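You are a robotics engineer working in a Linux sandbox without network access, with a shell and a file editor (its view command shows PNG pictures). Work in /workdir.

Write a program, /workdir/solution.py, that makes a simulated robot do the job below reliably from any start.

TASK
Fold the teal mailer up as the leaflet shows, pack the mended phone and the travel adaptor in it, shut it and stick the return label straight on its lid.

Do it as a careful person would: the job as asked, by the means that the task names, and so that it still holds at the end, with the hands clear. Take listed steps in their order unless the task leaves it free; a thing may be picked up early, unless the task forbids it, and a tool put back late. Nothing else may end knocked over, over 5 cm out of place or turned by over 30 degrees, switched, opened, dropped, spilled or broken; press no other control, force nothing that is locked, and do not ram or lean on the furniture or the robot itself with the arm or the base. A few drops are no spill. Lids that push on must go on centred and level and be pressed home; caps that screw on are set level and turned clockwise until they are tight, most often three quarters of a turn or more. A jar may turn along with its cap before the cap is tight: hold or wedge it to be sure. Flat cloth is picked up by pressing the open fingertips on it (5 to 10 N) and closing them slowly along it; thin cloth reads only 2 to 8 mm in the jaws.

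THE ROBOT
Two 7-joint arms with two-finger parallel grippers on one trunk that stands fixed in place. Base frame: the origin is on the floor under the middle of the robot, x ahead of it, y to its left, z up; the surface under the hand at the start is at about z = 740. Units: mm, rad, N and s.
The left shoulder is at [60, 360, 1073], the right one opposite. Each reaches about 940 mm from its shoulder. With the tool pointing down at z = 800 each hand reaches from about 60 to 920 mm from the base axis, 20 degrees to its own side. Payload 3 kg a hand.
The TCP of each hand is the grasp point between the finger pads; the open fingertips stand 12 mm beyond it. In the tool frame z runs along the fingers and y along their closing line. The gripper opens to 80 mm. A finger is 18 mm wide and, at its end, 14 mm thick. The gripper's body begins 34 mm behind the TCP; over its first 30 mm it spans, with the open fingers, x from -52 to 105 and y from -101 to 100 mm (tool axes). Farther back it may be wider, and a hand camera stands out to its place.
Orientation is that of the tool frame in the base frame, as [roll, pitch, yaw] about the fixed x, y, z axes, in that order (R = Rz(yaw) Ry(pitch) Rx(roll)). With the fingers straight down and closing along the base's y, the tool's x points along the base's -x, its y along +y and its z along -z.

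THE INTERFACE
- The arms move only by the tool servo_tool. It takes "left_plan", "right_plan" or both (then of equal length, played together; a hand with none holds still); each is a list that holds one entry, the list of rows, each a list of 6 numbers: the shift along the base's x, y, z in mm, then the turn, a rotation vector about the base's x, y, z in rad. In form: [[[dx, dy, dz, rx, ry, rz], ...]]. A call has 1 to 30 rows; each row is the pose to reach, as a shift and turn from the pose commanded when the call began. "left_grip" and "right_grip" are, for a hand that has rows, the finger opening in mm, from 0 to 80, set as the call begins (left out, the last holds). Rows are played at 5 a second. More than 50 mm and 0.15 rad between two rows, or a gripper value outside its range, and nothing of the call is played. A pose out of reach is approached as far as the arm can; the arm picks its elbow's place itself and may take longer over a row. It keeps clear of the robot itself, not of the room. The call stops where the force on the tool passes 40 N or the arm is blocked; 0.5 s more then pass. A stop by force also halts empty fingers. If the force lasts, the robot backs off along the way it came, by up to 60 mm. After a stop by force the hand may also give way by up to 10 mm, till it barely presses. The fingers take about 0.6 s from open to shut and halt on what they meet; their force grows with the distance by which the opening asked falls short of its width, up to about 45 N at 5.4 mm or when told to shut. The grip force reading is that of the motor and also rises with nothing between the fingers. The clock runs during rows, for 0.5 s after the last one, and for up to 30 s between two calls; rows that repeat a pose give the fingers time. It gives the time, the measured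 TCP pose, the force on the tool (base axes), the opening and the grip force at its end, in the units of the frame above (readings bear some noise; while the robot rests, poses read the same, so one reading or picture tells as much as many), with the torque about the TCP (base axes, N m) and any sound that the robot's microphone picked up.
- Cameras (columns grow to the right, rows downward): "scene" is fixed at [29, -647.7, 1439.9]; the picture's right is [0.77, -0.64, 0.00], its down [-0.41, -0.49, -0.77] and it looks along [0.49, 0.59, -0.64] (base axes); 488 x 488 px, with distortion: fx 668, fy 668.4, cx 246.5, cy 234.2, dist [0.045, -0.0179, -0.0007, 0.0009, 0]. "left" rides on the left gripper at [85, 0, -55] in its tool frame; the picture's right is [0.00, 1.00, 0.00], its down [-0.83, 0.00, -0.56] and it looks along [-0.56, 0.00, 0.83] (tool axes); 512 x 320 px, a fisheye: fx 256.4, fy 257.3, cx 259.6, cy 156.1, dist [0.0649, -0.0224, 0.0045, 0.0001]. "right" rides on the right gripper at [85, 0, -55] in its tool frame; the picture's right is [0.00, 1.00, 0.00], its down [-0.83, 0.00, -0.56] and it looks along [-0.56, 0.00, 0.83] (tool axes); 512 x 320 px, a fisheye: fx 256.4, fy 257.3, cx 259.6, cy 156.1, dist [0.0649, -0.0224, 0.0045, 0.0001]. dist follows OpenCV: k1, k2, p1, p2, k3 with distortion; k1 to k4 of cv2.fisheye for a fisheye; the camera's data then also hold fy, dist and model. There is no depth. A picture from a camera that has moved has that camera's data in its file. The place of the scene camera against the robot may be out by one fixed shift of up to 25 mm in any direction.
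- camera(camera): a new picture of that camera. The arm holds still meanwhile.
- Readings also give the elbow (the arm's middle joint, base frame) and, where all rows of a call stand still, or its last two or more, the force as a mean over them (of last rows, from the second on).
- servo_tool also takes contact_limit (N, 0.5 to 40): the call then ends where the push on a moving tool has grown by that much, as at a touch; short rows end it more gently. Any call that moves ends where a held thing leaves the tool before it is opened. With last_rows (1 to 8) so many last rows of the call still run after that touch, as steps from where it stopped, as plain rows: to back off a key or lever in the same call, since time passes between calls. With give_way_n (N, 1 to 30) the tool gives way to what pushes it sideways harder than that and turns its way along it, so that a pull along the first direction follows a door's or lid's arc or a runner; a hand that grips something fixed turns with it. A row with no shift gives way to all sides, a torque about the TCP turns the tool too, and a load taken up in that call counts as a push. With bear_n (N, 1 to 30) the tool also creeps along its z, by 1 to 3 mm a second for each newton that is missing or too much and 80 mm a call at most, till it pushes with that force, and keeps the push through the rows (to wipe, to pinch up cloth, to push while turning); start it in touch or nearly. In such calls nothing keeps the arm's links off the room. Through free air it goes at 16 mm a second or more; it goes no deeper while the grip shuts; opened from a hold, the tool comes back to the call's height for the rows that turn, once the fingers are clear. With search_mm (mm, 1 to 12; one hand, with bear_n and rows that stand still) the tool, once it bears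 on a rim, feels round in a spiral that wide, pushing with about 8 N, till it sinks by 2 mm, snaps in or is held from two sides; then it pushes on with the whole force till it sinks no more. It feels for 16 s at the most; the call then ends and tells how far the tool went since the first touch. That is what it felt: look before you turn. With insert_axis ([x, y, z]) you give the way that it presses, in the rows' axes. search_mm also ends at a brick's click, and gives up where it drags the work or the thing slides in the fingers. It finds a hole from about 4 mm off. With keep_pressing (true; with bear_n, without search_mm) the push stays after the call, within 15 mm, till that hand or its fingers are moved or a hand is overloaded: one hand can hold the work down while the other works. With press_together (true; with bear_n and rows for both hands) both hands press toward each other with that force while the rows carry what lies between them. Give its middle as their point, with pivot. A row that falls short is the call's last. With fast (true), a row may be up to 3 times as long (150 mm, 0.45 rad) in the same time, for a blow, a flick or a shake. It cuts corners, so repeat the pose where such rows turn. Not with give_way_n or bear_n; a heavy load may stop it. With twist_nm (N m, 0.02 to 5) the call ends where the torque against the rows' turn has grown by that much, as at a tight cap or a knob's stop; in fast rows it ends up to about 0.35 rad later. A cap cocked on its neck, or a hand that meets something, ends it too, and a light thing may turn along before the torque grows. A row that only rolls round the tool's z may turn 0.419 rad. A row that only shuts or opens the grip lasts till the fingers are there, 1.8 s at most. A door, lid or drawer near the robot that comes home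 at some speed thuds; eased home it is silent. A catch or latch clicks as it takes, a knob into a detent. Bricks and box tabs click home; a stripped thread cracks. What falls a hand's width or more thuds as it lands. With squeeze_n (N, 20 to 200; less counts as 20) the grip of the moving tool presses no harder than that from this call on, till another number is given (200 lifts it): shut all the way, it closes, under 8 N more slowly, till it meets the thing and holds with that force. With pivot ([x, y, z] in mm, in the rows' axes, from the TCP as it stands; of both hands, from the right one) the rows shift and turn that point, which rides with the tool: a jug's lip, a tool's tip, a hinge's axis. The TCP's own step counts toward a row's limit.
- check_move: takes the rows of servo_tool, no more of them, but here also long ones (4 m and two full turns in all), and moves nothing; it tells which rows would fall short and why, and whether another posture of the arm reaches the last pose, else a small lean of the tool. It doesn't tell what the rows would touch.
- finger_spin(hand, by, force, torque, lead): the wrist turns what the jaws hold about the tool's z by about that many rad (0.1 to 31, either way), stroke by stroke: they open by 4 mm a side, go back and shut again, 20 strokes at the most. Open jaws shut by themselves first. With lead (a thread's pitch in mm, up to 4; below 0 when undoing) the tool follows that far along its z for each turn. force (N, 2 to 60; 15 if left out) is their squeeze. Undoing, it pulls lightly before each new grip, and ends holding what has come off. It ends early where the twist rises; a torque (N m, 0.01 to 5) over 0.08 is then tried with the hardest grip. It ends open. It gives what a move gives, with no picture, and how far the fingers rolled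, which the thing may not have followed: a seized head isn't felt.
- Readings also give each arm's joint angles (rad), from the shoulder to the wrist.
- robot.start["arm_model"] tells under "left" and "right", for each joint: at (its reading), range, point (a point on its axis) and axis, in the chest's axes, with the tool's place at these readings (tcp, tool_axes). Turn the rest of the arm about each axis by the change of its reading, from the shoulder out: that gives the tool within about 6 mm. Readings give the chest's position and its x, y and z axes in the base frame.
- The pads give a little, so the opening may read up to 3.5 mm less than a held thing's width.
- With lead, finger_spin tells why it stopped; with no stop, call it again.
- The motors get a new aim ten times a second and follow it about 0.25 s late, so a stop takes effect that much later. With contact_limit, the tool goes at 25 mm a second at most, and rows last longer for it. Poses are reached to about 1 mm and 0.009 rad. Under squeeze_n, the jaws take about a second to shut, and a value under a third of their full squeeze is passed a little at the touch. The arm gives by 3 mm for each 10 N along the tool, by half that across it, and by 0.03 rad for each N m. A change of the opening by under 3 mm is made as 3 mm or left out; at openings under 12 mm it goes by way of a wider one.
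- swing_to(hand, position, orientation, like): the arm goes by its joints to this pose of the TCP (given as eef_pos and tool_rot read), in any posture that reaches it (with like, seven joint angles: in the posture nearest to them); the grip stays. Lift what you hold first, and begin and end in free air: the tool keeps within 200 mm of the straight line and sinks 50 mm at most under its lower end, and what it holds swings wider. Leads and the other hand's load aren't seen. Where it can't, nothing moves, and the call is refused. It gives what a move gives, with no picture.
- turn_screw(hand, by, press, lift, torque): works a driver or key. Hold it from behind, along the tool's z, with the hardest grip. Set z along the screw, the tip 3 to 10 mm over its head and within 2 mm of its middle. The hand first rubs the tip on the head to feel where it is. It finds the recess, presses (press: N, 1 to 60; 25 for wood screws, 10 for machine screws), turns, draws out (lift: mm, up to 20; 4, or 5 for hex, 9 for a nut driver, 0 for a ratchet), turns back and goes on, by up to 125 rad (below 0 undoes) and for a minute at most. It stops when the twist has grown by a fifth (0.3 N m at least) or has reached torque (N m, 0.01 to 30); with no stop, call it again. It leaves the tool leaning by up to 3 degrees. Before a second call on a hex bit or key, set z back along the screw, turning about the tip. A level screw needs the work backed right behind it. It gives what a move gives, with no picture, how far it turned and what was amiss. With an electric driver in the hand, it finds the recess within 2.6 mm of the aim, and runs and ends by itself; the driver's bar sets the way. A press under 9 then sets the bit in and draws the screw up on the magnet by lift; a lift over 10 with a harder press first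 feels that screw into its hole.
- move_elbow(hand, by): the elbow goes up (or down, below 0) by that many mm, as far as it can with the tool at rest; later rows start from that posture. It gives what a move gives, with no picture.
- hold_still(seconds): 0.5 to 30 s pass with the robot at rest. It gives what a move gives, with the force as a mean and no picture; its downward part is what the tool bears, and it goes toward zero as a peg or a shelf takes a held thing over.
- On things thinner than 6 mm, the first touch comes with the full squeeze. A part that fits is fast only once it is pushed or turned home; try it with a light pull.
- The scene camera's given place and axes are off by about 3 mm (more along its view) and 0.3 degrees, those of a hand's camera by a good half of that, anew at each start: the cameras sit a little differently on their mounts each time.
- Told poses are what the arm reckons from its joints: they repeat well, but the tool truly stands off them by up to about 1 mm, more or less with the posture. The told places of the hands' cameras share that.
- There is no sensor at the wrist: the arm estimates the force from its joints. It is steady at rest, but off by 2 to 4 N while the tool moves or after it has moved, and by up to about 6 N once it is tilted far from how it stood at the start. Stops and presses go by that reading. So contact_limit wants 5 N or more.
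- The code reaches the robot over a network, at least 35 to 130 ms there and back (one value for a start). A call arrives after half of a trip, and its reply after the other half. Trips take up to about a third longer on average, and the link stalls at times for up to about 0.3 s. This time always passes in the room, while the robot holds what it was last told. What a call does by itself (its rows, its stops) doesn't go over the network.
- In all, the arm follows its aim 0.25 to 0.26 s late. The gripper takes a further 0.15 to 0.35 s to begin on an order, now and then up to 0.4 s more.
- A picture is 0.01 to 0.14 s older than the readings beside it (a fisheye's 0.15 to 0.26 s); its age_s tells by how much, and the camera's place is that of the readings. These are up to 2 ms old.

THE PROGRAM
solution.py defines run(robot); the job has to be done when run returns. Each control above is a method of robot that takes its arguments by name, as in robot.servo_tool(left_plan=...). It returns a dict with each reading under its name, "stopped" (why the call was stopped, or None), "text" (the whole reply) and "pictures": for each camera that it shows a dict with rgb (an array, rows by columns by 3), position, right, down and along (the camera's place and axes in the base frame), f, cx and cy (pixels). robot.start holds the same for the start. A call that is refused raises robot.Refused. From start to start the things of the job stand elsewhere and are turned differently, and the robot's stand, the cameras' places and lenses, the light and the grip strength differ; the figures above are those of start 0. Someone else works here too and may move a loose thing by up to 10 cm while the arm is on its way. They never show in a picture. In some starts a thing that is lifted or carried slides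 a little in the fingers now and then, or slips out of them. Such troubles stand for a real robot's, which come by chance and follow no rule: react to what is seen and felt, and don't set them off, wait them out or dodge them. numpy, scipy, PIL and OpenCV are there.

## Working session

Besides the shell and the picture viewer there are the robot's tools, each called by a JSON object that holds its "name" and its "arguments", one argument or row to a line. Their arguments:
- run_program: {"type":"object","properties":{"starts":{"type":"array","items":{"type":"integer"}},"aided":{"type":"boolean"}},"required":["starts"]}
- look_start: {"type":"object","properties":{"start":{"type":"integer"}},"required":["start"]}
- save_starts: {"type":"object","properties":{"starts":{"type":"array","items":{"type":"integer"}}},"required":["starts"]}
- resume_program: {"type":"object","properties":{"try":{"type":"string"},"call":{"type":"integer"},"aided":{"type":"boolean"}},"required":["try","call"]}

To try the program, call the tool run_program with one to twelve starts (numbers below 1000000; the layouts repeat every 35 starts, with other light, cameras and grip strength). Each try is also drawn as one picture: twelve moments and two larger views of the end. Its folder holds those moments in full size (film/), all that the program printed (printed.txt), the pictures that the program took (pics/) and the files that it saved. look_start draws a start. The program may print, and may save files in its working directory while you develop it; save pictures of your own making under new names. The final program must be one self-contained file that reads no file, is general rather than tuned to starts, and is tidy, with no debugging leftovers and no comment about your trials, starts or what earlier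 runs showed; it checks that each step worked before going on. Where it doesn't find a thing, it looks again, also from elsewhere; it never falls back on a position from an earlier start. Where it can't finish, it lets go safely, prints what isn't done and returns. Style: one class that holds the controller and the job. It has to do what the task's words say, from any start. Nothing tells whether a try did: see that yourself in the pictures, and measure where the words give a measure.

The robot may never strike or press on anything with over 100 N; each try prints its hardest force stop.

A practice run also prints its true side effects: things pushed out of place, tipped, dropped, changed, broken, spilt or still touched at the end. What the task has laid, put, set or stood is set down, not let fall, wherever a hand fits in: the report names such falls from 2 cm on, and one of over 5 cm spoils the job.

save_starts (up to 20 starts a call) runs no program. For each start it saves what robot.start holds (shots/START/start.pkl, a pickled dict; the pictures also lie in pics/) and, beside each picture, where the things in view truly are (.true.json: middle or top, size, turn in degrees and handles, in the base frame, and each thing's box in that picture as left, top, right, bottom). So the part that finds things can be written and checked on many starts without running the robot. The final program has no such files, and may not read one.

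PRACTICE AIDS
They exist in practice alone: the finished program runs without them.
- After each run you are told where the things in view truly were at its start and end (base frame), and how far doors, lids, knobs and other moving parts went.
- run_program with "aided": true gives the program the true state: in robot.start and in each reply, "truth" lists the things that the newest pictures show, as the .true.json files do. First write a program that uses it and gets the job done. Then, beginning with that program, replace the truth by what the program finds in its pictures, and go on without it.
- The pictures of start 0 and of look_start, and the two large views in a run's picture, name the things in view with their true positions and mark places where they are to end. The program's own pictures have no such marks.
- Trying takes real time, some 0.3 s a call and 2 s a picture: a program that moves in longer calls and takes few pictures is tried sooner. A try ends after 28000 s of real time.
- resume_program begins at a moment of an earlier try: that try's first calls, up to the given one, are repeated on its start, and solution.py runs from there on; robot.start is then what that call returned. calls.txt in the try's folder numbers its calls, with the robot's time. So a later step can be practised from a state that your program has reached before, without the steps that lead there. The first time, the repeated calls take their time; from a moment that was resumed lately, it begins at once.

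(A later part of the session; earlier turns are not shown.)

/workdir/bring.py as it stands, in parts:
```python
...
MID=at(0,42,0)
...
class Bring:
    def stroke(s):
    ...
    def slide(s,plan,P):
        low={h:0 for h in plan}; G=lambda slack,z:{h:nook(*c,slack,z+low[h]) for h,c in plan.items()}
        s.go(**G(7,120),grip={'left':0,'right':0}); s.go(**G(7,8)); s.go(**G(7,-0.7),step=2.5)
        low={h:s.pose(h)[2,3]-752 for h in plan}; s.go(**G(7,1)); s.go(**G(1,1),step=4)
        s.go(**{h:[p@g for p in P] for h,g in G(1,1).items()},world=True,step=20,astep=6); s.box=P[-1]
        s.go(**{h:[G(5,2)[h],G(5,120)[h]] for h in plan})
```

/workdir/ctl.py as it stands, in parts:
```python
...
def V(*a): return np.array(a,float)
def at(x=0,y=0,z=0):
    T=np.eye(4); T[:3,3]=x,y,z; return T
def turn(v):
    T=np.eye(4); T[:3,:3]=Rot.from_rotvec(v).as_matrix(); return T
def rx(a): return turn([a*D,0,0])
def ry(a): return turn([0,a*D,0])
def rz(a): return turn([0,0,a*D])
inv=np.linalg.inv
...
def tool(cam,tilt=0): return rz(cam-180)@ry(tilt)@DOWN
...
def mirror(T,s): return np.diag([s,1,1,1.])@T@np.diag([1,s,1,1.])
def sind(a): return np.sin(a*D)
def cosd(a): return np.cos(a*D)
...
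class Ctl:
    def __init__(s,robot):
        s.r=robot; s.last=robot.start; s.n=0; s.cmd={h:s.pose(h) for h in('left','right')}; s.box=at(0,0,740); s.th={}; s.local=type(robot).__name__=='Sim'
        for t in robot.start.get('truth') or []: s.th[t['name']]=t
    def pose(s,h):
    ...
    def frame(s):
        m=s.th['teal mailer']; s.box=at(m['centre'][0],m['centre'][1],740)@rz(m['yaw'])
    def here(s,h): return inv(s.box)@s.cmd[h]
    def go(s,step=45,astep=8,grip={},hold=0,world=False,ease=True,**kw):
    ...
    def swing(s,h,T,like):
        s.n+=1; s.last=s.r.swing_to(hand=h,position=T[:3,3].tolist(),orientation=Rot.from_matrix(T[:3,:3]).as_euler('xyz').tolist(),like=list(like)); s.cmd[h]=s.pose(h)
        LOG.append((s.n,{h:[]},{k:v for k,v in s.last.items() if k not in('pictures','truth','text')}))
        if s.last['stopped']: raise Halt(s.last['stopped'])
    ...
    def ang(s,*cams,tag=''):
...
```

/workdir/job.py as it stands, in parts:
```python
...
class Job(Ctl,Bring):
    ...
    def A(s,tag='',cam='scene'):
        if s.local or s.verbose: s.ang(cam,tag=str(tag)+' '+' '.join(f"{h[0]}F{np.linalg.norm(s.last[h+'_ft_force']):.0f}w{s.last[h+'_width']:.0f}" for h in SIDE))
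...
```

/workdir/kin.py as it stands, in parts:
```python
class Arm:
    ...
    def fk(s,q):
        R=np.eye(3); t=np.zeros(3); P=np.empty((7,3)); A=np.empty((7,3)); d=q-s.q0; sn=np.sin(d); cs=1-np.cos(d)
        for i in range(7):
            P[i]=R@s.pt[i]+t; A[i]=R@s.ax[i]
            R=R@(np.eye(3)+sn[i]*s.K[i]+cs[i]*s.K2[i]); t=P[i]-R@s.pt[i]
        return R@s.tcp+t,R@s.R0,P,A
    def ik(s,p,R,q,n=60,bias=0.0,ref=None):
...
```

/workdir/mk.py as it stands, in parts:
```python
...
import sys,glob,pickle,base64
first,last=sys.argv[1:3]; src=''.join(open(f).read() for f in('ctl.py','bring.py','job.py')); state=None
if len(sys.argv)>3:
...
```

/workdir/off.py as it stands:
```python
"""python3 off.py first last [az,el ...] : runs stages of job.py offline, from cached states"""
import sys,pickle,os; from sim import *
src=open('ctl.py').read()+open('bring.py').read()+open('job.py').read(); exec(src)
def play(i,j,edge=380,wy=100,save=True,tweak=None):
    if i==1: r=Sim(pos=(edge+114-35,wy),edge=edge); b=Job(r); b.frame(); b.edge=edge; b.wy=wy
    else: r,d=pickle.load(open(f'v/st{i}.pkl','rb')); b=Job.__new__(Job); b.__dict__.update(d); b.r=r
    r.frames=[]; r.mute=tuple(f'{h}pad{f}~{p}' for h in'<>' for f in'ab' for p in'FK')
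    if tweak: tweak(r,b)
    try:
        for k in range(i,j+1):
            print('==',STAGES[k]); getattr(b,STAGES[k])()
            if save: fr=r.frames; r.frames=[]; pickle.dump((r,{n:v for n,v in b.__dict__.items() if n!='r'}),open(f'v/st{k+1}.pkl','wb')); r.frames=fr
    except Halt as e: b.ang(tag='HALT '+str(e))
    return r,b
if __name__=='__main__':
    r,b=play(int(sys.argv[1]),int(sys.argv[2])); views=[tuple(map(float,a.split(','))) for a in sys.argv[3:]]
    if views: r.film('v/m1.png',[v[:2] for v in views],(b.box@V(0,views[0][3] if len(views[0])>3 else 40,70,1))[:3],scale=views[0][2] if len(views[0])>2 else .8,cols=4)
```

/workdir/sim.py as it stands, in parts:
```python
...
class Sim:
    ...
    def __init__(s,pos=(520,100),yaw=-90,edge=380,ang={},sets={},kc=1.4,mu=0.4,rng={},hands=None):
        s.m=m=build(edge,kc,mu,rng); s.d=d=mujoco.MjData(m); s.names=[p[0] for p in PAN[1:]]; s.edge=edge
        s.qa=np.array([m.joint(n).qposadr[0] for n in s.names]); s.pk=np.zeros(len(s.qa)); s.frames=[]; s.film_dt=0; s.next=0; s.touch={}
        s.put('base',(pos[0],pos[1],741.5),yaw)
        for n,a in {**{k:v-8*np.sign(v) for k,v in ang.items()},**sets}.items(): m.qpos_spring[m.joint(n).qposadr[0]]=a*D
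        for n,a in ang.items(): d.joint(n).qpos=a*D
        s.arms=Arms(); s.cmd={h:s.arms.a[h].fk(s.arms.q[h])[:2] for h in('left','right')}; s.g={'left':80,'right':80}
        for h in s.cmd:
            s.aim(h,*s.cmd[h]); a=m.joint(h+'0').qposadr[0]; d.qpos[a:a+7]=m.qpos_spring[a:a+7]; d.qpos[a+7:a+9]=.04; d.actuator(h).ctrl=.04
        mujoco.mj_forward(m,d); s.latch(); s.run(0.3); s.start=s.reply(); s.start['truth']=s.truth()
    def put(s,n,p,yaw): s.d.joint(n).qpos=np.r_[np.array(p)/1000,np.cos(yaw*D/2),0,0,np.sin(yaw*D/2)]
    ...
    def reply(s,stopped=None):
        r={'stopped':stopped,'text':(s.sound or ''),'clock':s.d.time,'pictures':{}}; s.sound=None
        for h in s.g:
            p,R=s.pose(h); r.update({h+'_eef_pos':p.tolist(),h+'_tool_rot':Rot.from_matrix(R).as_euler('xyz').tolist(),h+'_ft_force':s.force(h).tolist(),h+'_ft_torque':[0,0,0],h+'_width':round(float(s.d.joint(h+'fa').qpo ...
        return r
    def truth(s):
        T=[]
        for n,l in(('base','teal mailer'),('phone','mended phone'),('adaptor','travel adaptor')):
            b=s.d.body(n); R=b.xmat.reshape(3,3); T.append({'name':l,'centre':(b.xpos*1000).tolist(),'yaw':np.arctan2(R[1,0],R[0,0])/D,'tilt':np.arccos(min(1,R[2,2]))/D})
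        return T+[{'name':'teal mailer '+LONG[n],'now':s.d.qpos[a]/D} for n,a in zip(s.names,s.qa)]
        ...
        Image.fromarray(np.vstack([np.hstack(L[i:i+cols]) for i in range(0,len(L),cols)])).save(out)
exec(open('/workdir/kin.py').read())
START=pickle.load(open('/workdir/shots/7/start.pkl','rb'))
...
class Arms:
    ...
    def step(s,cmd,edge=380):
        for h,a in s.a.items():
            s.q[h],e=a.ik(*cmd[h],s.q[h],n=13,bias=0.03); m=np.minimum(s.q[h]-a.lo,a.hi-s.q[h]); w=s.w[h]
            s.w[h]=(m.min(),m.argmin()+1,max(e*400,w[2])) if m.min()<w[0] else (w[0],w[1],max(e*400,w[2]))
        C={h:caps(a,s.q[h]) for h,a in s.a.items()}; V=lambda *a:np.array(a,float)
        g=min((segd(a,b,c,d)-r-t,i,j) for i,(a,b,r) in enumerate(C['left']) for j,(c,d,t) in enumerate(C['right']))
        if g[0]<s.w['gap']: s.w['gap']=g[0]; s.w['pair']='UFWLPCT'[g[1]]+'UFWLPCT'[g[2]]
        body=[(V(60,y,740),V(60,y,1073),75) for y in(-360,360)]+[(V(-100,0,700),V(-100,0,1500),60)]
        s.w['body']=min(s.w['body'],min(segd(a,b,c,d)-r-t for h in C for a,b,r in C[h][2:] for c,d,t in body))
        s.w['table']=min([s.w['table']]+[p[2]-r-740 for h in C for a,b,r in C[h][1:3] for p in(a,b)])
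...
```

```bash
cd /workdir && cat > fitc.py <<'EOF'
import sys,glob,pickle,numpy as np
from scipy.spatial.transform import Rotation as Rot
exec(open('kin.py').read()); np.set_printoptions(precision=2,suppress=True,linewidth=200)
S=pickle.load(open('shots/33/start.pkl','rb')); A={h:Arm(S,h) for h in('left','right')}
L=pickle.load(open(glob.glob(f'runs/{int(sys.argv[1]):03d}_*')[0]+'/log.pkl','rb')); prev=S
for n,rows,r in L:
    for h in rows:
        if len(rows[h])>3:
            q=np.array(prev[h+'_joint angles']); q0=q
            for T in rows[h]: q,e=A[h].ik(T[:3,3],T[:3,:3],q,n=30)
            t=np.array(r[h+'_joint angles']); p,R,P,Ax=A[h].fk(t); J=np.vstack([np.cross(Ax,p-P).T/400,Ax.T]); N=np.linalg.svd(J)[2][-1]; N*=np.sign(N[0])
            print(n,h[0],len(rows[h]),t,'null err %.2f'%(N@(t-q)),N,np.round(r[h+'_elbow']))
    prev=r
EOF
python3 fitc.py 41
```

```text
1 l 9 [ 0.15  0.45  0.16  2.   -0.12  0.7   0.23] null err 0.01 [ 0.6  -0.05 -0.62  0.01  0.42 -0.03 -0.28] [ 267.  314. 1322.]
1 r 9 [ 0.41  0.13  0.15  2.51 -0.05  0.5   0.77] null err -0.01 [ 0.7  -0.01 -0.68  0.    0.18 -0.   -0.13] [ 166. -299. 1376.]
2 l 5 [ 0.19  0.69  0.12  1.96 -0.16  0.5   0.27] null err 0.00 [ 0.49 -0.04 -0.47  0.02  0.61 -0.05 -0.41] [ 318.  301. 1265.]
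2 r 5 [ 0.47  0.45  0.08  2.46 -0.16  0.24  0.85] null err 0.00 [ 0.47 -0.02 -0.35  0.02  0.65 -0.03 -0.48] [ 247. -259. 1321.]
3 l 4 [ 0.19  0.71  0.12  1.95 -0.16  0.49  0.27] null err 0.00 [ 0.48 -0.04 -0.45  0.02  0.62 -0.05 -0.41] [ 321.  300. 1260.]
3 r 4 [ 0.47  0.47  0.07  2.45 -0.16  0.22  0.85] null err 0.00 [ 0.44 -0.02 -0.32  0.02  0.67 -0.03 -0.5 ] [ 251. -256. 1316.]
6 l 8 [ 0.2   0.52  0.07  2.35 -0.13  0.28  0.39] null err 0.01 [ 0.46 -0.02 -0.36  0.02  0.65 -0.03 -0.48] [ 282.  309. 1307.]
6 r 8 [ 0.54  0.45  0.09  2.5  -0.21  0.2   0.83] null err 0.00 [ 0.44 -0.02 -0.31  0.03  0.68 -0.04 -0.5 ] [ 238. -245. 1322.]
7 l 5 [ 0.14  0.21  0.14  2.4  -0.05  0.54  0.32] null err 0.01 [ 0.68 -0.02 -0.66  0.    0.27 -0.01 -0.19] [ 202.  328. 1365.]
7 r 5 [ 0.44  0.08  0.22  2.58 -0.04  0.48  0.7 ] null err 0.02 [ 0.71 -0.01 -0.69  0.    0.12 -0.   -0.09] [ 148. -298. 1381.]
11 l 14 [-0.49  0.19  0.91  2.52  0.89  0.44  1.17] null err -0.00 [ 0.66 -0.14 -0.65 -0.04  0.27  0.14 -0.18] [ 187.  354. 1374.]
12 l 5 [-0.37  0.64  0.78  2.44  0.84  0.1   1.  ] null err 0.05 [ 0.32 -0.16 -0.22 -0.1   0.71  0.18 -0.53] [ 301.  392. 1291.]
13 l 4 [-0.37  0.67  0.78  2.43  0.84  0.09  0.99] null err 0.00 [ 0.3  -0.15 -0.2  -0.1   0.72  0.17 -0.54] [ 306.  393. 1285.]
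15 r 15 [-0.72 -0.85  1.9   2.65 -0.44 -0.04  0.25] null err 0.06 [ 0.05 -0.06  0.11  0.07  0.77 -0.04 -0.61] [ -79. -133. 1263.]
16 r 9 [-1.01 -1.14  2.14  2.47 -0.38 -0.22  0.35] null err -0.01 [ 0.02 -0.06 -0.16 -0.06 -0.73 -0.01  0.66] [ -43.  -64. 1165.]
18 r 4 [-0.99 -1.05  2.08  2.52 -0.41 -0.19  0.3 ] null err -0.00 [ 0.   -0.04 -0.15 -0.07 -0.74  0.    0.65] [ -41.  -75. 1196.]
20 r 4 [-0.98 -1.06  2.07  2.52 -0.41 -0.19  0.3 ] null err -0.00 [ 0.   -0.04 -0.15 -0.07 -0.74  0.    0.65] [ -45.  -76. 1194.]
22 l 5 [-0.45  0.23  0.87  2.52  0.89  0.41  1.14] null err 0.01 [ 0.64 -0.16 -0.62 -0.04  0.32  0.15 -0.21] [ 199.  357. 1369.]
24 r 12 [-2.05 -0.65  2.72  1.94  0.61  1.05 -1.3 ] null err 0.18 [ 0.56 -0.16 -0.62 -0.04  0.42  0.19 -0.25] [ 205. -153. 1280.]
26 r 5 [-1.47 -0.59  2.43  2.34  0.75  0.31 -1.22] null err 0.37 [ 0.42 -0.22 -0.37 -0.08  0.63  0.21 -0.43] [  91. -129. 1301.]
27 r 4 [-1.58 -0.65  2.44  2.23  0.74  0.37 -1.28] null err 0.01 [ 0.42 -0.24 -0.39 -0.07  0.62  0.22 -0.41] [ 115. -119. 1286.]
29 r 4 [-1.4  -0.77  2.44  2.35  0.84 -0.05 -1.17] null err -0.00 [ 0.12 -0.11 -0.04 -0.12  0.75  0.11 -0.62] [  67.  -89. 1256.]
30 r 4 [-0.95 -0.69  2.05  2.5   0.77  0.14 -1.06] null err -0.02 [ 0.16 -0.24 -0.07 -0.1   0.75  0.18 -0.55] [ -14. -130. 1293.]
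33 l 15 [-0.79 -0.88  1.84  2.48  0.94  0.39  1.95] null err 0.23 [ 0.13 -0.45 -0.1  -0.09  0.67  0.34 -0.44] [ -64.  120. 1257.]
34 l 9 [-1.18 -1.02  2.24  2.28  1.25  0.21  1.74] null err 0.15 [ 0.33 -0.39 -0.3  -0.08  0.61  0.41 -0.33] [   6.   62. 1195.]
35 l 4 [-1.17 -1.02  2.24  2.28  1.25  0.2   1.74] null err -0.00 [ 0.33 -0.39 -0.3  -0.08  0.61  0.41 -0.33] [   5.   62. 1195.]
36 l 4 [-1.37 -0.9   2.16  2.14  1.03  0.7   1.69] null err 0.01 [ 0.35 -0.44 -0.39 -0.06  0.55  0.39 -0.27] [  71.   75. 1232.]
38 l 24 [-2.26 -0.86  2.49  1.76  0.84  0.86 -1.53] null err 0.18 [ 0.44 -0.27 -0.55 -0.05  0.54  0.28 -0.25] [ 277.  173. 1230.]
39 l 4 [-2.26 -0.94  2.47  1.6   0.82  0.96 -1.7 ] null err 0.10 [ 0.41 -0.27 -0.56 -0.05  0.56  0.27 -0.24] [ 287.  166. 1206.]
42 l 4 [-2.54 -1.33  2.38  0.83  0.9   1.72 -1.52] null err 0.29 [ 0.22 -0.23 -0.67 -0.05  0.63  0.21 -0.13] [ 356.  224. 1089.]
43 l 4 [-2.54 -1.34  2.38  0.83  0.9   1.72 -1.52] null err 0.00 [ 0.22 -0.23 -0.67 -0.05  0.63  0.21 -0.13] [ 356.  224. 1088.]
44 l 5 [-2.71 -1.44  2.43  0.45  0.89  1.87 -1.4 ] null err -0.40 [ 0.25  0.35  0.21  0.75 -0.31 -0.25 -0.22] [ 375.  275. 1053.]
```

```bash
cd /workdir && cat > arms.py <<'EOF'
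SIDE={'left':-1,'right':1}; OTHER={'left':'right','right':'left'}
def between(a,b,t):
    T=turn(Rot.from_matrix(b[:3,:3]@a[:3,:3].T).as_rotvec()*t)@a; T[:3,3]=a[:3,3]+(b-a)[:3,3]*t; return T
def apart(a,b): return np.linalg.norm((a-b)[:3,3]),np.degrees(Rot.from_matrix(b[:3,:3]@a[:3,:3].T).magnitude())
class Postures:
    def links(s,h,Q):
        m=s.model[h]; T=np.tile(s.chest,(len(Q),1,1)); P=[]; A=[]; S=np.tile(np.eye(4),(len(Q),1,1))
        for q,q0,p,a in zip(Q.T,m['at'],np.array(m['point']),np.array(m['axis'])):
            P.append(T[:,:3,:3]@p+T[:,:3,3]); A.append(T[:,:3,:3]@a)
            S[:,:3,:3]=Rot.from_rotvec(np.outer(q-q0,a)).as_matrix(); S[:,:3,3]=p-S[:,:3,:3]@p; T=T@S
        return T[:,:3,:3]@m['tcp']+T[:,:3,3],T[:,:3,:3]@np.array(m['tool_axes']).T,np.stack(P,1),np.stack(A,1)
    def track(s,h,Q,T,rounds):
        for i in range(rounds):
            p,R,P,A=s.links(h,Q); e=np.c_[(T[:3,3]-p)/400,Rot.from_matrix(T[:3,:3]@R.swapaxes(1,2)).as_rotvec()]
            J=np.concatenate([np.cross(A,p[:,None]-P)/400,A],2); d=(J@np.linalg.solve(J.swapaxes(1,2)@J+1e-3*np.eye(6),e[...,None]))[...,0]
            Q=Q+d*np.minimum(1,0.4/(np.abs(d).max(1,keepdims=True)+1e-9))
        return Q,np.linalg.norm(e,axis=1),P[:,3]
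    def postures(s,h,path):
        low,high=np.array(s.model[h]['range']).T; now=np.array(s.last[h+'_joint angles']); rng=np.random.default_rng(0)
        Q=np.vstack([now,V(0.3,0.2,0.1,2.2,0,0.7,-0.7)+rng.normal(0,1,(150,7))*V(1,.6,1,.2,.9,.5,1.6)]); Q=s.track(h,Q,path[0],30)[0]
        Q=Q0=(Q-(low+high)/2+np.pi)%(2*np.pi)-np.pi+(low+high)/2; margin=np.full(len(Q),0.4); out=np.full(len(Q),330.)
        for a,b in zip(path[:1]+path,path):
            d,t=apart(a,b); n=int(max(d/40,t/8))+1
            for k in range(n):
                Q,miss,elbow=s.track(h,Q,between(a,b,(k+1)/n),3); room=np.minimum(Q-low,high-Q); room[:,3]-=0.35
                margin=np.minimum(margin,room.min(1)-20*np.maximum(miss-0.005,0)); y=-SIDE[h]*elbow[:,1]
                out=np.min([out,y,880-y,elbow[:,2]-850],0)
        score=margin+out/600-0.03*np.linalg.norm(Q0-now,axis=1); order=np.argsort(-score)
        s.note=f'{h} margin {margin[order[0]]:.2f} out {out[order[0]]:.0f} {np.round(Q0[order[0]],2).tolist()}'
        return Q0[order]
    def rise(s,h,z=950):
        if s.cmd[h][2,3]<z-1: s.move(h,at(0,0,z-s.cmd[h][2,3])@s.cmd[h],world=True)
    def reach(s,h,path,w=None,z=950):
        path=[s.box@T for T in path]; top=at(0,0,max(z-path[0][2,3],0))@path[0]; s.rise(h,z)
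        s.swing(h,top,s.postures(h,[top]+path)[0]); print('   ',s.note); s.move(h,path[0],w,world=True)
EOF
python3 - <<'EOF'
s=open('/workdir/ctl.py').read()
s=s.replace("        for t in robot.start.get('truth') or []: s.th","        s.model=robot.start.get('arm_model'); s.chest=at(*robot.start['chest position']); s.chest[:3,:3]=np.array(robot.start['chest axes']).T\n        for t in robot.start.get('truth') or []: s.th")
open('/workdir/ctl.py','w').write(s)
for f in('mk.py','off.py'):
    s=open('/workdir/'+f).read()
    s=s.replace("('ctl.py','bring.py'","('ctl.py','arms.py','bring.py'").replace("open('bring.py').read()","open('arms.py').read()+open('bring.py').read()")
    open('/workdir/'+f,'w').write(s)
s=open('/workdir/sim.py').read()
s=s.replace("h+'_joint angles':[0]*7}","h+'_joint angles':s.arms.q[h].tolist()}").replace("s.start['truth']=s.truth()","s.start['truth']=s.truth(); s.start.update({k:START[k] for k in('arm_model','chest position','chest axes')})")
s=s.replace("n=13,bias=0.03","n=13")
open('/workdir/sim.py','w').write(s)
EOF
cat > job.py <<'EOF'
FRONT=at(0,-51.5,1.5)@rz(180)
FLAP=at(0,214.1,1.5)
def panel(C,x,a,r,cam,lean=0): return C@rx(a)@at(x,r,0)@rx(-90)@ry(lean)@tool(cam)
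def chain(B,L): return at(0,51.5,1.5)@rx(B)@at(0,63,0)@rx(L)@at(0,99.6,0)
class Job(Ctl,Postures,Bring):
    edge=380; wy=100; verbose=False
    def A(s,tag='',cam='scene'):
        if s.local or s.verbose: s.ang(cam,tag=str(tag)+' '+' '.join(f"{h[0]}F{np.linalg.norm(s.last[h+'_ft_force']):.0f}w{s.last[h+'_width']:.0f}" for h in SIDE))
    def move(s,h,T,w=None,**kw): return s.go(**{h:T},grip={} if w is None else {h:w},**kw)
    def jaws(s,h,w,hold=3): return s.go(grip={h:w},hold=hold)
    def up(s,h,dz,w=None): s.move(h,at(0,0,dz)@s.here(h),w)
    def back(s,h,d,w=None): s.move(h,s.here(h)@at(0,0,-d),w)
    def home(s,h): s.reach(h,[inv(s.box)@at(540,-SIDE[h]*300+s.wy/2,980)@tool(180)])
    def sense(s,cam='scene'): s.ang(cam,tag='sense'); s.frame()
    def setup(s):
        s.edge,s.wy=397,68; s.frame(); P=lambda n:at(*s.th[n]['centre'][:2],740)@rz(s.th[n]['yaw'])
        s.things={'feeder':(P('return label')@at(0,39,0),V(60,72),True),'phone':(P('mended phone'),V(29,60),False),'adaptor':(P('travel adaptor'),V(21,23),False)}
        for k in range(4):
            if np.abs(s.box-at(s.edge+79,s.wy,740)@rz(-90)).max()>0.05: s.slide(*s.stroke()); s.A('slid')
        s.home('right')
    def hook(s,C,W,x,then):
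        h='right'; G=lambda a,r=W-10:panel(C,x,a,r,180); R=G(45).copy(); R[:3,3]=0
        under=lambda u,z:put((C@V(x,u,z,1))[:3],R,(0,22,-10))
        s.reach(h,[under(W+45,60),under(W+45,-7),G(45),G(115)]+then,44); s.move(h,[under(W+45,-7),under(W+2,-7)],step=20); s.A('under')
        s.move(h,G(45),step=10); s.A('lifted'); s.jaws(h,0); s.A('shut')
        return G
    def pin(s,x,y,R,off=(-9,0,12),z=950):
        P=lambda z:put((x,y,z),R,off)
        s.reach('left',[P(9)],0,z); s.move('left',P(-2.5),step=3); s.A('pinned')
    def front(s):
        h='right'; s.pin(-70,10,tool(0,30)); G=s.hook(FRONT,62.5,-50,[]); s.home('left')
        s.move(h,[G(a) for a in range(50,116,5)],astep=6); s.A('bent'); s.move(h,[G(a) for a in range(110,79,-10)])
        d=at(0,50,0); s.move(h,d@G(80)); s.box=s.box@d
        s.move(h,[G(70),G(60)]); s.jaws(h,30); s.back(h,60); s.A('free'); s.home(h)
    def wall(s,side,a,r=44,lean=15): return mirror(panel(FRONT,65,a,r,0,lean),-side)
    def hold_front(s,h,side,lean=15,then=[]):
        G=s.wall(side,88,44,lean); out=at(0,-14,0)
        s.reach(h,[at(0,0,50)@out@G,G]+[T@G for T in then],66); s.move(h,[at(0,0,-4)@out@G],step=20); s.A('round')
        s.move(h,[at(0,0,-2)@out@G,at(0,0,-1)@G],0,step=5,hold=2); s.A('held')
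    def drop_front(s,h):
        G=s.here(h); s.move(h,[at(0,-14,-2)@G],50,step=5,hold=1); s.move(h,at(0,-14,50)@G); s.A('dropped')
    def turned(s,x,y,turn_by):
        a=s.box@MID; goal=rz(turn_by)@s.box; goal[:2,3]=x,y; d=(goal@MID-a)[:3,3]
        return [inv(s.box)@at(*(a[:3,3]+d*t))@rz(turn_by*t)@at(*-a[:3,3])@s.box for t in np.linspace(0,1,13)]
    def carry(s,x,y,turn_by):
        h='left'; P=s.turned(x,y,turn_by); s.hold_front(h,1,5,P); G=at(0,0,1)@s.here(h)
        s.move(h,[p@G for p in P],astep=7); s.box=s.box@P[-1]; s.move(h,at(0,0,-1)@G); s.A('carried'); s.drop_front(h)
    def turn_lid_near(s): s.carry(s.edge+235,s.wy,-180)
    def flap(s):
        d=at(0,85,0); s.pin(62,150,tool(180,30)); G=s.hook(FLAP,56,-50,[d@panel(chain(B,L),-50,K,46,180) for B,L,K in((0,0,80),(90,-92,60),(139,-126,45))]); s.home('left')
        s.move('right',[G(a) for a in range(50,111,5)],astep=6); s.A('bent'); s.move('right',[G(a) for a in range(100,79,-10)])
        s.move('right',d@G(80),step=20); s.box=s.box@d; s.A('pulled')
    def tent(s):
        G=lambda B,L,K:panel(chain(B,L),-50,K,46,180)
        s.pin(65,-26,ry(10)@tool(-90),(0,-12,11.5))
        slope=lambda B:np.degrees(np.arctan2(63*sind(B),150-51.5-63*cosd(B)))
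        s.move('right',[G(B,-B-slope(B),80+slope(B)) for B in(4,8,12,16,20)],step=5); s.A('pried')
        for way in ([(33,-58,100),(46,-66,85)],[(60,-73,70),(75,-82,65),(90,-92,60)],[(105,-102,55),(120,-112,50),(130,-119,45),(139,-126,45)]):
            s.move('right',[G(*w) for w in way],step=12); s.A(way[-1])
        s.move('right',[G(120,-107,50),G(100,-88,55),G(76,-66,58)],step=15); s.jaws('right',30); s.back('right',60); s.home('right'); s.up('left',130); s.A('free')
    def turn_front_near(s): s.carry(s.edge+130,s.wy,180); s.home('left')
STAGES=['setup','front','turn_lid_near','flap','tent','turn_front_near']
EOF
time python3 off.py 1 5 | cut -c1-260
```

```text
== front
    left margin 0.10 out 330 [-0.06, -0.13, 0.39, 2.59, 0.92, 0.7, 1.18]
[4] pinned lF17w-0 rF0w80 | base [ 0.  -0.   1.5] yaw -90.0 tilt 0 | <fina~base:9 <finb~base:9 | l:j4 0.44 r:j4 0.98 gap 150CP
    right margin 0.18 out 258 [-0.38, 0.83, 1.66, 2.51, -1.72, 1.48, 0.67]
[8] under lF17w-0 rF0w44 | base [-0.  -0.   1.5] yaw -90.0 tilt 0 | <fina~base:9 <finb~base:9 | l:j4 0.61 r:j4 0.53 gap 69CP
[10] lifted lF17w-0 rF3w44 F=25 | base [-0.  -0.   1.5] yaw -90.0 tilt 0 | <fina~base:9 <finb~base:9 >fina~F:2 | l:j4 0.61 r:j4 0.67 gap 68CP
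[12] shut lF17w-0 rF1w2 F=44 | base [0.3 0.6 1.5] yaw -89.6 tilt 0 | <fina~base:9 <finb~base:9 | l:j4 0.61 r:j4 0.67 gap 71CP
    left margin 0.27 out 330 [-0.23, -0.08, 0.25, 2.41, 0.03, 0.8, 0.0]
[17] bent lF0w-0 rF4w2 F=114 | base [0.3 0.6 1.5] yaw -89.8 tilt 0 | <fina~base:3 <finb~base:2 | l:j4 0.44 r:j2 0.34 gap 65CP
[23] free lF0w-0 rF0w30 F=60 | base [0.5 0.3 1.5] yaw -90.0 tilt 0 |  | l:j4 0.62 r:j2 0.39 gap 151PW
    right margin 0.36 out 330 [-1.38, 0.57, 1.66, 2.33, -0.7, 1.0, 0.73]
== turn_lid_near
    left margin 0.20 out 81 [-0.94, -0.7, 1.62, 2.29, 0.76, 1.0, 1.76]
[30] round lF0w66 rF0w30 F=60 | base [0.5 0.3 1.5] yaw -90.0 tilt 0 |  | l:j7 0.33 r:j4 0.69 gap 125CP
[32] held lF11w2 rF0w30 F=88 | base [ 1.5 -1.3  1.5] yaw -90.0 tilt 0 | <fina~F:15 | l:j7 0.46 r:j4 0.71 gap 133WP
[36] carried lF7w2 rF0w30 F=87 | base [1.4 0.6 1.5] yaw 90.3 tilt 0 |  | l:j3 0.28 r:j4 0.71 gap 147WP
[39] dropped lF0w50 rF0w30 F=60 | base [ 1.1 14.9  1.5] yaw 91.4 tilt 0 | <fina~F:4 | l:j3 0.27 r:j4 0.71 gap 261FP
== flap
    left margin 0.09 out 329 [-0.05, -0.13, 0.41, 2.6, 0.93, 0.69, 1.19]
[44] pinned lF17w-0 rF0w30 F=60 | base [ 1.1 14.9  1.7] yaw 91.4 tilt 0 | <fina~L:9 <finb~L:8 | l:j3 0.37 r:j4 0.71 gap 250CP
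    right margin 0.18 out 256 [-0.38, 0.83, 1.66, 2.51, -1.72, 1.48, 0.67]
[48] under lF17w-0 rF1w44 F=60 K=4 | base [ 1.3 14.8  1.7] yaw 91.5 tilt 0 | <fina~L:9 <finb~L:8 >fina~K:2 | l:j4 0.61 r:j4 0.53 gap 61CP
[50] lifted lF17w-0 rF1w44 F=60 K=32 | base [ 1.6 14.5  1.7] yaw 91.6 tilt 0 | <fina~L:11 <finb~L:8 >fina~K:2 | l:j4 0.61 r:j4 0.67 gap 61CP
[52] shut lF20w-0 rF10w2 F=60 L=2 rbe=2 rO=2 K=44 | base [ 6.1 11.5  2.1] yaw 93.3 tilt 0 | <fina~L:20 <finb~L:8 >fina~K:1 >finb~K:1 | l:j4 0.61 r:j4 0.67 gap 63CP
    left margin 0.27 out 330 [-0.23, -0.08, 0.25, 2.41, 0.03, 0.8, 0.0]
[57] bent lF0w-0 rF2w2 F=60 L=5 rbe=2 rO=2 K=104 | base [-6.3 -2.6  1.5] yaw 90.0 tilt 0 | <fina~L:10 | l:j4 0.44 r:j2 0.37 gap 59CP
[60] pulled lF0w-0 rF1w2 F=59 L=5 rbe=2 rO=2 K=75 | base [-6.3  1.4  1.5] yaw 90.0 tilt 0 |  | l:j4 0.62 r:j2 0.43 gap 160PW
== tent
    left margin 0.40 out 330 [-1.0, 0.55, 1.38, 2.27, -0.54, 0.77, -2.41]
[64] pinned lF19w-0 rF1w2 F=59 L=5 rbe=2 K=75 | base [-6.3  1.5  1.5] yaw 90.0 tilt 0 | <finb~base:19 | l:j4 0.76 r:j2 0.65 gap 130PP
[66] pried lF21w-0 rF13w2 B=13 F=59 L=-32 rbe=2 K=100 | base [-5.2 -2.7  1.5] yaw 90.7 tilt 0 | <finb~base:21 | l:j4 0.85 r:j2 0.61 gap 115PP
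[68] (46, -66, 85) lF21w-0 rF9w2 B=38 F=59 L=-49 rbe=2 K=77 | base [-5.1 -2.9  1.5] yaw 90.7 tilt 0 | <finb~base:21 | l:j4 0.85 r:j4 0.64 gap 121PP
[70] (90, -92, 60) lF21w-0 rF8w2 B=80 F=59 L=-77 rbe=2 K=55 | base [-5.1 -3.   1.5] yaw 90.7 tilt 0 | <finb~base:21 | l:j4 0.85 r:j4 0.61 gap 138WP
[72] (139, -126, 45) lF20w-0 rF8w2 B=125 F=59 L=-113 K=46 | base [-5.1 -3.4  1.5] yaw 90.9 tilt 0 | <finb~base:20 | l:j4 0.85 r:j4 0.65 gap 102WP
    right margin 0.36 out 330 [-1.38, 0.57, 1.66, 2.33, -0.7, 1.0, 0.73]
[80] free lF0w-0 rF0w30 B=63 F=59 L=-50 K=51 | base [-5.1 -2.7  1.5] yaw 90.6 tilt 0 | <finb~base:20 | l:j4 0.76 r:j4 0.60 gap 103WP
== turn_front_near
    left margin 0.00 out 166 [-0.36, 0.29, 0.7, 2.11, -0.12, 0.82, -1.16]
[85] round lF0w66 rF0w30 B=63 F=59 L=-50 K=51 | base [-5.1 -2.7  1.5] yaw 90.6 tilt 0 |  | l:j4 0.75 r:j4 0.71 gap 206PP
[87] held lF11w2 rF0w30 B=56 F=88 L=-52 K=51 | base [ 0.2 -1.3  1.5] yaw 90.0 tilt 0 | <fina~F:15 | l:j4 0.89 r:j4 0.71 gap 279WP
[91] carried lF7w2 rF0w30 B=59 F=88 L=-52 K=51 | base [-0.3  0.3  1.5] yaw -90.2 tilt 0 |  | l:j7 0.02 r:j4 0.71 gap 132WP
[94] dropped lF0w50 rF0w30 B=58 F=60 L=-52 K=51 | base [-0.6 10.7  1.5] yaw -88.6 tilt 0 | <fina~F:6 | l:j7 0.02 MISS 3 r:j4 0.71 gap 133WP
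    left margin 0.31 out 330 [1.48, -0.53, -1.42, 2.38, -0.65, 0.97, 0.5]
real	0m13.589s
user	0m13.660s
sys	0m0.072s
```

```bash
cd /workdir && python3 - <<'EOF'
s=open('/workdir/arms.py').read()
s=s.replace("room=np.minimum(Q-low,high-Q); room[:,3]-=0.35","room=np.minimum(Q-low-0.35*np.eye(7)[3],high-Q)")
open('/workdir/arms.py','w').write(s)
s=open('/workdir/job.py').read()
s=s.replace("s.move(h,[at(0,-14,-2)@G],50,step=5,hold=1); s.move(h,at(0,-14,50)@G); s.A('dropped')","s.jaws(h,22,1); s.move(h,[at(0,-26,0)@G],step=8); s.jaws(h,50,1); s.move(h,at(0,-26,50)@G); s.sense()")
open('/workdir/job.py','w').write(s)
EOF
time python3 off.py 1 5 | cut -c1-260
```

```text
== front
    left margin 0.40 out 330 [-0.06, -0.13, 0.39, 2.59, 0.92, 0.7, 1.18]
[4] pinned lF17w-0 rF0w80 | base [ 0.  -0.   1.5] yaw -90.0 tilt 0 | <fina~base:9 <finb~base:9 | l:j4 0.44 r:j4 0.98 gap 150CP
    right margin 0.40 out 236 [-0.43, 0.43, 1.65, 2.51, -1.53, 1.12, 0.69]
[8] under lF17w-0 rF0w44 | base [-0.  -0.   1.5] yaw -90.0 tilt 0 | <fina~base:9 <finb~base:9 | l:j4 0.61 r:j4 0.54 gap 69CP
[10] lifted lF17w-0 rF3w44 F=25 | base [-0.  -0.   1.5] yaw -90.0 tilt 0 | <fina~base:9 <finb~base:9 >fina~F:2 | l:j4 0.61 r:j4 0.69 gap 68CP
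[12] shut lF17w-0 rF1w2 F=44 | base [0.3 0.6 1.5] yaw -89.6 tilt 0 | <fina~base:9 <finb~base:9 | l:j4 0.61 r:j4 0.69 gap 71CP
    left margin 0.40 out 330 [-0.21, -0.08, 0.23, 2.41, 0.02, 0.8, 0.0]
[17] bent lF0w-0 rF4w2 F=114 | base [0.3 0.6 1.5] yaw -89.8 tilt 0 | <fina~base:3 <finb~base:2 | l:j4 0.44 r:j2 0.53 gap 65CP
[23] free lF0w-0 rF0w30 F=60 | base [0.5 0.3 1.5] yaw -90.0 tilt 0 |  | l:j4 0.62 r:j2 0.60 gap 151PW
    right margin 0.40 out 330 [-1.38, 0.57, 1.66, 2.33, -0.7, 1.0, 0.73]
== turn_lid_near
    left margin 0.40 out 65 [-0.94, -0.87, 1.58, 2.28, 0.9, 1.1, 1.67]
[30] round lF0w66 rF0w30 F=60 | base [0.5 0.3 1.5] yaw -90.0 tilt 0 |  | l:j7 0.42 r:j4 0.67 gap 125CP
[32] held lF11w2 rF0w30 F=88 | base [ 1.5 -1.3  1.5] yaw -90.0 tilt 0 | <fina~F:15 | l:j7 0.53 r:j4 0.71 gap 133WP
[36] carried lF7w2 rF0w30 F=87 | base [1.4 0.6 1.5] yaw 90.3 tilt 0 |  | l:j3 0.55 r:j4 0.71 gap 147WP
[41] sense F=53 | base [2.5 6.3 1.5] yaw 89.7 tilt 0 | <fina~F:6 | l:j3 0.54 r:j4 0.71 gap 244FP
== flap
    left margin 0.40 out 329 [-0.04, -0.15, 0.4, 2.61, 0.94, 0.7, 1.18]
[46] pinned lF17w-0 rF0w30 F=53 | base [0.  0.  1.7] yaw 89.7 tilt 0 | <fina~L:9 <finb~L:9 | l:j4 0.42 r:j4 0.71 gap 255CP
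    right margin 0.40 out 229 [-0.4, 0.42, 1.64, 2.5, -1.51, 1.12, 0.7]
[50] under lF17w-0 rF0w44 F=53 | base [0.  0.  1.7] yaw 89.7 tilt 0 | <fina~L:9 <finb~L:9 | l:j4 0.59 r:j4 0.54 gap 61CP
[52] lifted lF17w-0 rF1w44 F=53 K=23 | base [-0.   0.   1.7] yaw 89.7 tilt 0 | <fina~L:9 <finb~L:9 >fina~K:1 | l:j4 0.59 r:j4 0.70 gap 61CP
[54] shut lF17w-0 rF2w2 F=53 K=44 | base [ 1.1 -0.8  1.7] yaw 90.2 tilt 0 | <fina~L:9 <finb~L:9 | l:j4 0.59 r:j4 0.70 gap 63CP
    left margin 0.40 out 330 [-0.21, -0.08, 0.23, 2.41, 0.02, 0.8, 0.0]
[59] bent lF0w-0 rF4w2 F=53 K=109 | base [ 0.2 -0.4  1.5] yaw 90.0 tilt 0 | <fina~L:3 <finb~L:2 | l:j4 0.42 r:j2 0.58 gap 59CP
[62] pulled lF0w-0 rF2w2 F=53 K=79 | base [-0.9 -0.9  1.5] yaw 89.7 tilt 0 |  | l:j4 0.62 r:j2 0.65 gap 160PL
== tent
    left margin 0.40 out 330 [-1.03, 0.53, 1.4, 2.29, -0.54, 0.76, -2.42]
[66] pinned lF19w-0 rF1w2 F=53 K=79 | base [-0.9 -0.8  1.5] yaw 89.7 tilt 0 | <finb~base:19 | l:j4 0.73 r:j4 0.68 gap 130PP
[68] pried lF19w-0 rF11w2 B=14 F=53 L=-38 K=105 | base [-0.8 -1.6  1.5] yaw 90.0 tilt 0 | <finb~base:19 | l:j4 0.83 r:j4 0.68 gap 115PP
[70] (46, -66, 85) lF20w-0 rF9w2 B=40 F=53 L=-57 K=83 | base [-0.4 -2.9  1.5] yaw 90.2 tilt 0 | <finb~base:21 | l:j4 0.83 r:j4 0.65 gap 121PP
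[72] (90, -92, 60) lF20w-0 rF8w2 B=84 F=53 L=-86 K=60 | base [-0.4 -3.1  1.5] yaw 90.3 tilt 0 | <finb~base:20 | l:j4 0.83 r:j4 0.63 gap 138WP
[74] (139, -126, 45) lF19w-0 rF9w2 B=131 F=53 L=-121 K=49 | base [-0.4 -3.7  1.5] yaw 90.5 tilt 0 | <finb~base:20 | l:j4 0.83 r:j4 0.66 gap 102WP
    right margin 0.40 out 330 [-1.38, 0.57, 1.66, 2.33, -0.7, 1.0, 0.73]
[82] free lF0w-0 rF0w30 B=66 F=53 L=-61 K=57 | base [-0.3 -3.1  1.5] yaw 90.2 tilt 0 | <finb~base:20 | l:j4 0.73 r:j4 0.58 gap 103WP
== turn_front_near
    left margin 0.40 out 97 [0.79, 0.23, -0.48, 2.13, 0.27, 0.83, -1.44]
[87] round lF0w66 rF0w30 B=66 F=53 L=-61 K=57 | base [-0.3 -3.1  1.5] yaw 90.2 tilt 0 |  | l:j4 0.73 r:j4 0.71 gap 209PP
[89] held lF18w2 rF0w30 B=60 F=88 L=-59 K=57 | base [ 6.4 -0.7  1.5] yaw 90.0 tilt 0 | <fina~F:29 | l:j4 0.88 r:j4 0.71 gap 273FP
[93] carried lF11w2 rF0w30 B=62 F=88 L=-56 K=57 | base [5.8 0.2 1.5] yaw -90.6 tilt 0 |  | l:j7 0.40 r:j4 0.71 gap 133WP
[98] sense B=61 F=54 L=-56 K=57 | base [7.8 5.4 1.5] yaw -91.1 tilt 0 | <fina~F:3 | l:j7 0.32 r:j4 0.71 gap 133WP
    left margin 0.40 out 330 [2.36, 0.11, -2.34, 2.41, 0.11, 0.81, -0.06]
real	0m15.340s
user	0m15.495s
sys	0m0.039s
```

```bash
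cd /workdir && sed -i 's/s.hold_front(h,1,5,P)/s.hold_front(h,-1,0,P)/; s/s.carry(s.edge+235,s.wy,-180)/s.carry(s.edge+235,s.wy,180)/; s/s.carry(s.edge+130,s.wy,180)/s.carry(s.edge+130,s.wy,-180)/; s/s.move(h,\[G(a) for a in range(50,116,5)\],astep=6); s.A(.bent.); s.move(h,\[G(a) for a in range(110,79,-10)\])/s.move(h,[G(a) for a in range(49,125,5)],astep=6); s.A("bent"); s.move(h,[G(a) for a in range(120,79,-10)])/; s/s.move(h,\[G(70),G(60)\])/s.move(h,[G(73),G(66)])/' job.py && python3 off.py 1 5 | cut -c1-260 | grep -A7 "== turn"; python3 mk.py setup turn_front_near
```

```text
== turn_lid_near
    left margin 0.38 out 134 [0.53, -0.17, -0.05, 2.63, -0.04, 0.66, -1.06]
[30] round lF0w66 rF0w30 F=65 | base [0.5 0.2 1.5] yaw -90.0 tilt 0 |  | l:j4 0.38 r:j4 0.71 gap 181PP
[32] held lF6w2 rF0w30 F=88 | base [-0.8 -0.7  1.5] yaw -90.0 tilt 0 | <finb~F:8 | l:j4 0.42 r:j4 0.71 gap 270WP
[36] carried lF4w2 rF0w30 F=87 | base [-0.4  0.4  1.5] yaw 89.8 tilt 0 |  | l:j7 0.38 r:j4 0.71 gap 77LP
[41] sense F=58 | base [-1.4  2.4  1.5] yaw 90.5 tilt 0 | <finb~F:5 | l:j7 0.35 r:j4 0.71 gap 146FP
== flap
    left margin 0.40 out 327 [-0.04, -0.14, 0.41, 2.6, 0.94, 0.69, 1.2]
--
== turn_front_near
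    left margin 0.40 out 62 [-1.55, -0.94, 1.82, 1.8, 0.98, 1.27, 1.56]
[87] round lF0w66 rF0w30 B=66 F=58 L=-60 K=57 | base [-0.4 -3.   1.5] yaw 91.0 tilt 0 |  | l:j7 0.54 r:j4 0.71 gap 103CP
[89] held lF11w2 rF0w30 B=61 F=88 L=-59 K=57 | base [-5.8 -1.3  1.5] yaw 90.5 tilt 0 | <finb~F:12 | l:j2 0.59 r:j4 0.71 gap 121FP
[93] carried lF6w2 rF0w30 B=61 F=88 L=-58 K=57 | base [-5.4  0.3  1.5] yaw -89.3 tilt 0 |  | l:j3 0.52 r:j4 0.71 gap 77LP
[98] sense B=60 F=60 L=-58 K=57 | base [-6.7  1.1  1.5] yaw -89.1 tilt 0 | <finb~F:5 | l:j4 0.40 r:j4 0.71 gap 269WP
    left margin 0.40 out 330 [-0.83, -0.11, 0.85, 2.41, 0.12, 0.81, -0.07]
```

{"name": "run_program", "arguments": {
  "starts": [33],
  "aided": true
}}

```text
start 33: the program ran to its end; ended at 128 s after 88 calls; force stops 1, the hardest at 40 N; side effects: ret box is still touched; ret box flap is still touched; picture: runs/042_start33/film.png
truly, at the start (base frame, mm): teal mailer middle [545.0, 33.0, 741.0], turned -99.0 degrees; mended phone middle [655.0, 378.0, 748.0], turned 86.0 degrees; teal mailer inside top [549.0, 32.0, 743.0], turned -99.0 degrees; travel adaptor middle [496.0, 517.0, 751.0], turned 148.0 degrees; return label middle [546.0, -275.0, 815.0], turned -81.0 degrees; label feeder middle [596.0, -267.0, 777.0], turned -81.0 degrees; teal mailer right lid wing middle [692.0, -92.0, 741.0], turned to 0.0 degrees (shut 90.0, open 0.0); teal mailer right back ear middle [609.0, -86.0, 741.0], turned to 0.0 degrees (shut 90.0, open 0.0); teal mailer right wall top middle [521.0, -120.0, 741.0], turned to -0.0 degrees (shut 90.0, open 0.0); teal mailer right outer wall middle [526.0, -86.0, 741.0], turned to -0.0 degrees (shut 90.0, open 0.0); teal mailer right inner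 wall middle [516.0, -154.0, 741.0], turned to -0.0 degrees (shut 90.0, open 0.0); teal mailer lid middle [707.0, 7.0, 741.0], turned to -0.0 degrees (shut 90.0, open 0.0); teal mailer left inner wall middle [574.0, 219.0, 741.0], turned to -0.0 degrees (shut 90.0, open 0.0); teal mailer back wall middle [627.0, 20.0, 741.0], turned to -0.0 degrees (shut 90.0, open 0.0); teal mailer left wall top middle [569.0, 186.0, 741.0], turned to -0.0 degrees (shut 90.0, open 0.0); teal mailer tuck flap middle [784.0, -5.0, 741.0], turned to -0.0 degrees (shut 90.0, open 0.0)
truly, at the end (base frame, mm): teal mailer middle [600.0, 63.0, 743.0], turned 90.0 degrees; mended phone middle [655.0, 378.0, 748.0], turned 86.0 degrees; teal mailer inside top [596.0, 63.0, 745.0], turned 90.0 degrees; travel adaptor middle [496.0, 517.0, 751.0], turned 148.0 degrees; return label middle [546.0, -275.0, 815.0], turned -81.0 degrees; teal mailer tuck flap middle [395.0, 67.0, 844.0], turned to 30.6 degrees (shut 90.0, open 0.0); teal mailer right back ear middle [520.0, 172.0, 750.0], turned to 1.1 degrees (shut 90.0, open 0.0); teal mailer right outer wall middle [601.0, 183.0, 742.0], turned to 0.9 degrees (shut 90.0, open 0.0); teal mailer back wall middle [517.0, 64.0, 752.0], turned to 13.9 degrees (shut 90.0, open 0.0); teal mailer lid middle [447.0, 65.0, 789.0], turned to 21.0 degrees (shut 90.0, open 0.0); teal mailer right wall top middle [601.0, 218.0, 742.0], turned to 0.0 degrees (shut 90.0, open 0.0); teal mailer left lid wing middle [446.0, -35.0, 791.0], turned to 1.1 degrees (shut 90.0, open 0.0); teal mailer right front ear middle [669.0, 171.0, 766.0], turned to 0.9 degrees (shut 90.0, open 0.0); teal mailer front wall middle [669.0, 63.0, 768.0], turned to 55.2 degrees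 (shut 90.0, open 0.0); teal mailer right lid wing middle [448.0, 165.0, 788.0], turned to 1.2 degrees (shut 90.0, open 0.0); teal mailer right inner wall middle [601.0, 252.0, 742.0], turned to -0.1 degrees (shut 90.0, open 0.0)
truly, parts that move: teal mailer right lid wing turns from 90 (shut) to 0 (open) degrees: 0 at the start, 0 to 2.1 on the way, 1.2 at the end; teal mailer right back ear turns from 90 (shut) to 0 (open) degrees: 0 at the start, 0 to 2.3 on the way, 1.1 at the end; teal mailer right wall top turns from 90 (shut) to 0 (open) degrees: -0 at the start, -0.1 to 0.1 on the way, 0 at the end; teal mailer right outer wall turns from 90 (shut) to 0 (open) degrees: -0 at the start, -0 to 2.2 on the way, 0.9 at the end; teal mailer right inner wall turns from 90 (shut) to 0 (open) degrees: -0 at the start, -0.1 to -0 on the way, -0.1 at the end; teal mailer lid turns from 90 (shut) to 0 (open) degrees: -0 at the start, -32.1 to 39.3 on the way, 21 at the end; teal mailer left inner wall turns from 90 (shut) to 0 (open) degrees: -0 at the start, -0 to -0 on the way, -0 at the end; teal mailer back wall turns from 90 (shut) to 0 (open) degrees: -0 at the start, -0.1 to 13.9 on the way, 13.9 at the end
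2] lifted lF18w0 rF5w44 F=14 lbe=4 lfe=3 lW=3 lO=5 | base [0. 3. 8.] yaw -89.0 tilt 4
[24] shut lF16w0 rF2w3 F=43 | base [0. 4. 1.] yaw -89.0 tilt 0
    left margin 0.40 out 330 [0.03, -0.07, 0.02, 2.41, 0.0, 0.8, 0.05]
[29] bent lF1w0 rF9w3 F=124 | base [ 3. -1.  1.] yaw -90.0 tilt 0
[35] free lF2w0 rF1w30 F=63 | base [3. 1. 2.] yaw -90.0 tilt 0
    right margin 0.40 out 330 [-0.63, -0.07, 0.82, 2.38, 0.07, 0.81, 0.14]
== turn_lid_near 38 56
    left margin 0.40 out 98 [1.0, -0.1, -0.48, 2.53, -0.1, 0.67, -0.97]
[42] round lF3w66 rF1w30 F=63 | base [3. 1. 2.] yaw -90.0 tilt 0
[44] held lF8w3 rF1w30 F=88 | base [2. 1. 2.] yaw -90.0 tilt 0
[48] carried lF6w3 rF1w30 F=88 | base [2. 1. 2.] yaw 90.0 tilt 0
[53] sense F=55 | base [2. 4. 2.] yaw 90.0 tilt 0
== flap 53 78
    left margin 0.40 out 325 [-0.05, -0.07, 0.47, 2.53, 0.92, 0.65, 1.25]
[58] pinned lF20w0 rF1w30 | base [-0.  0.  2.] yaw 90.0 tilt 0
    right margin 0.40 out 264 [-0.6, 0.53, 1.75, 2.58, -1.61, 1.17, 0.67]
[62] under lF20w0 rF2w44 | base [-0.  0.  2.] yaw 90.0 tilt 0
[64] lifted lF20w0 rF6w44 rbe=2 rW=2 rO=2 K=17 | base [ 1. -1.  5.] yaw 91.0 tilt 2
[66] shut lF18w0 rF3w3 K=43 | base [ 2. -2.  2.] yaw 91.0 tilt 0
    left margin 0.40 out 330 [-0.04, -0.07, 0.1, 2.41, 0.01, 0.8, 0.05]
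[71] bent lF1w0 rF9w3 K=110 | base [-2. -1.  2.] yaw 90.0 tilt 0
[74] pulled lF2w0 rF3w3 L=-2 K=81 | base [-3. -2.  2.] yaw 90.0 tilt 0
== tent 74 110
    left margin 0.40 out 330 [-0.24, 0.21, 0.65, 2.21, 0.05, 0.69, -2.79]
[78] pinned lF14w0 rF2w3 F=55 L=-2 K=81 | base [-2. -2.  2.] yaw 90.0 tilt 0
[80] pried lF18w0 rF11w3 B=3 F=55 L=-32 K=106 | base [-2. -2.  5.] yaw 90.0 tilt 4
[82] (46, -66, 85) lF14w0 rF13w3 B=9 F=55 L=-10 K=70 | base [  1. -17.   2.] yaw 91.0 tilt 0
[84] (90, -92, 60) lF11w0 rF11w3 B=7 F=55 L=22 K=31 | base [  5. -43.   1.] yaw 92.0 tilt 0
[86] (139, -126, 45) lF13w0 rF18w3 F=55 L=39 K=21 | base [ 10. -80.   2.] yaw 93.0 tilt 0
   # 87 ['stopped in row 6 (left hand): the force on the tool passed its limit at 40 N (the readings are from after the stop); the commanded pose is now the measured one']
HALT stopped in row 6 (left hand): the force on the tool passed its limit at 40 N (the readings are from after the stop); the commanded pose is now the measured one olution.py", line 225, in tent
[87]  l p [ 50.2 -21.9  18.8] e [-5.   4.1  7.9] F [-1.5  2.5  4. ] w 0.0 r p [-51.2 156.  121.9] e [0. 0. 0.] F [ 0.3 -2.9 -2.7] w 2.9
[88]  B=14 F=55 L=21 K=31 | base [ -7. -57.   3.] yaw 89.0 tilt 1
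```

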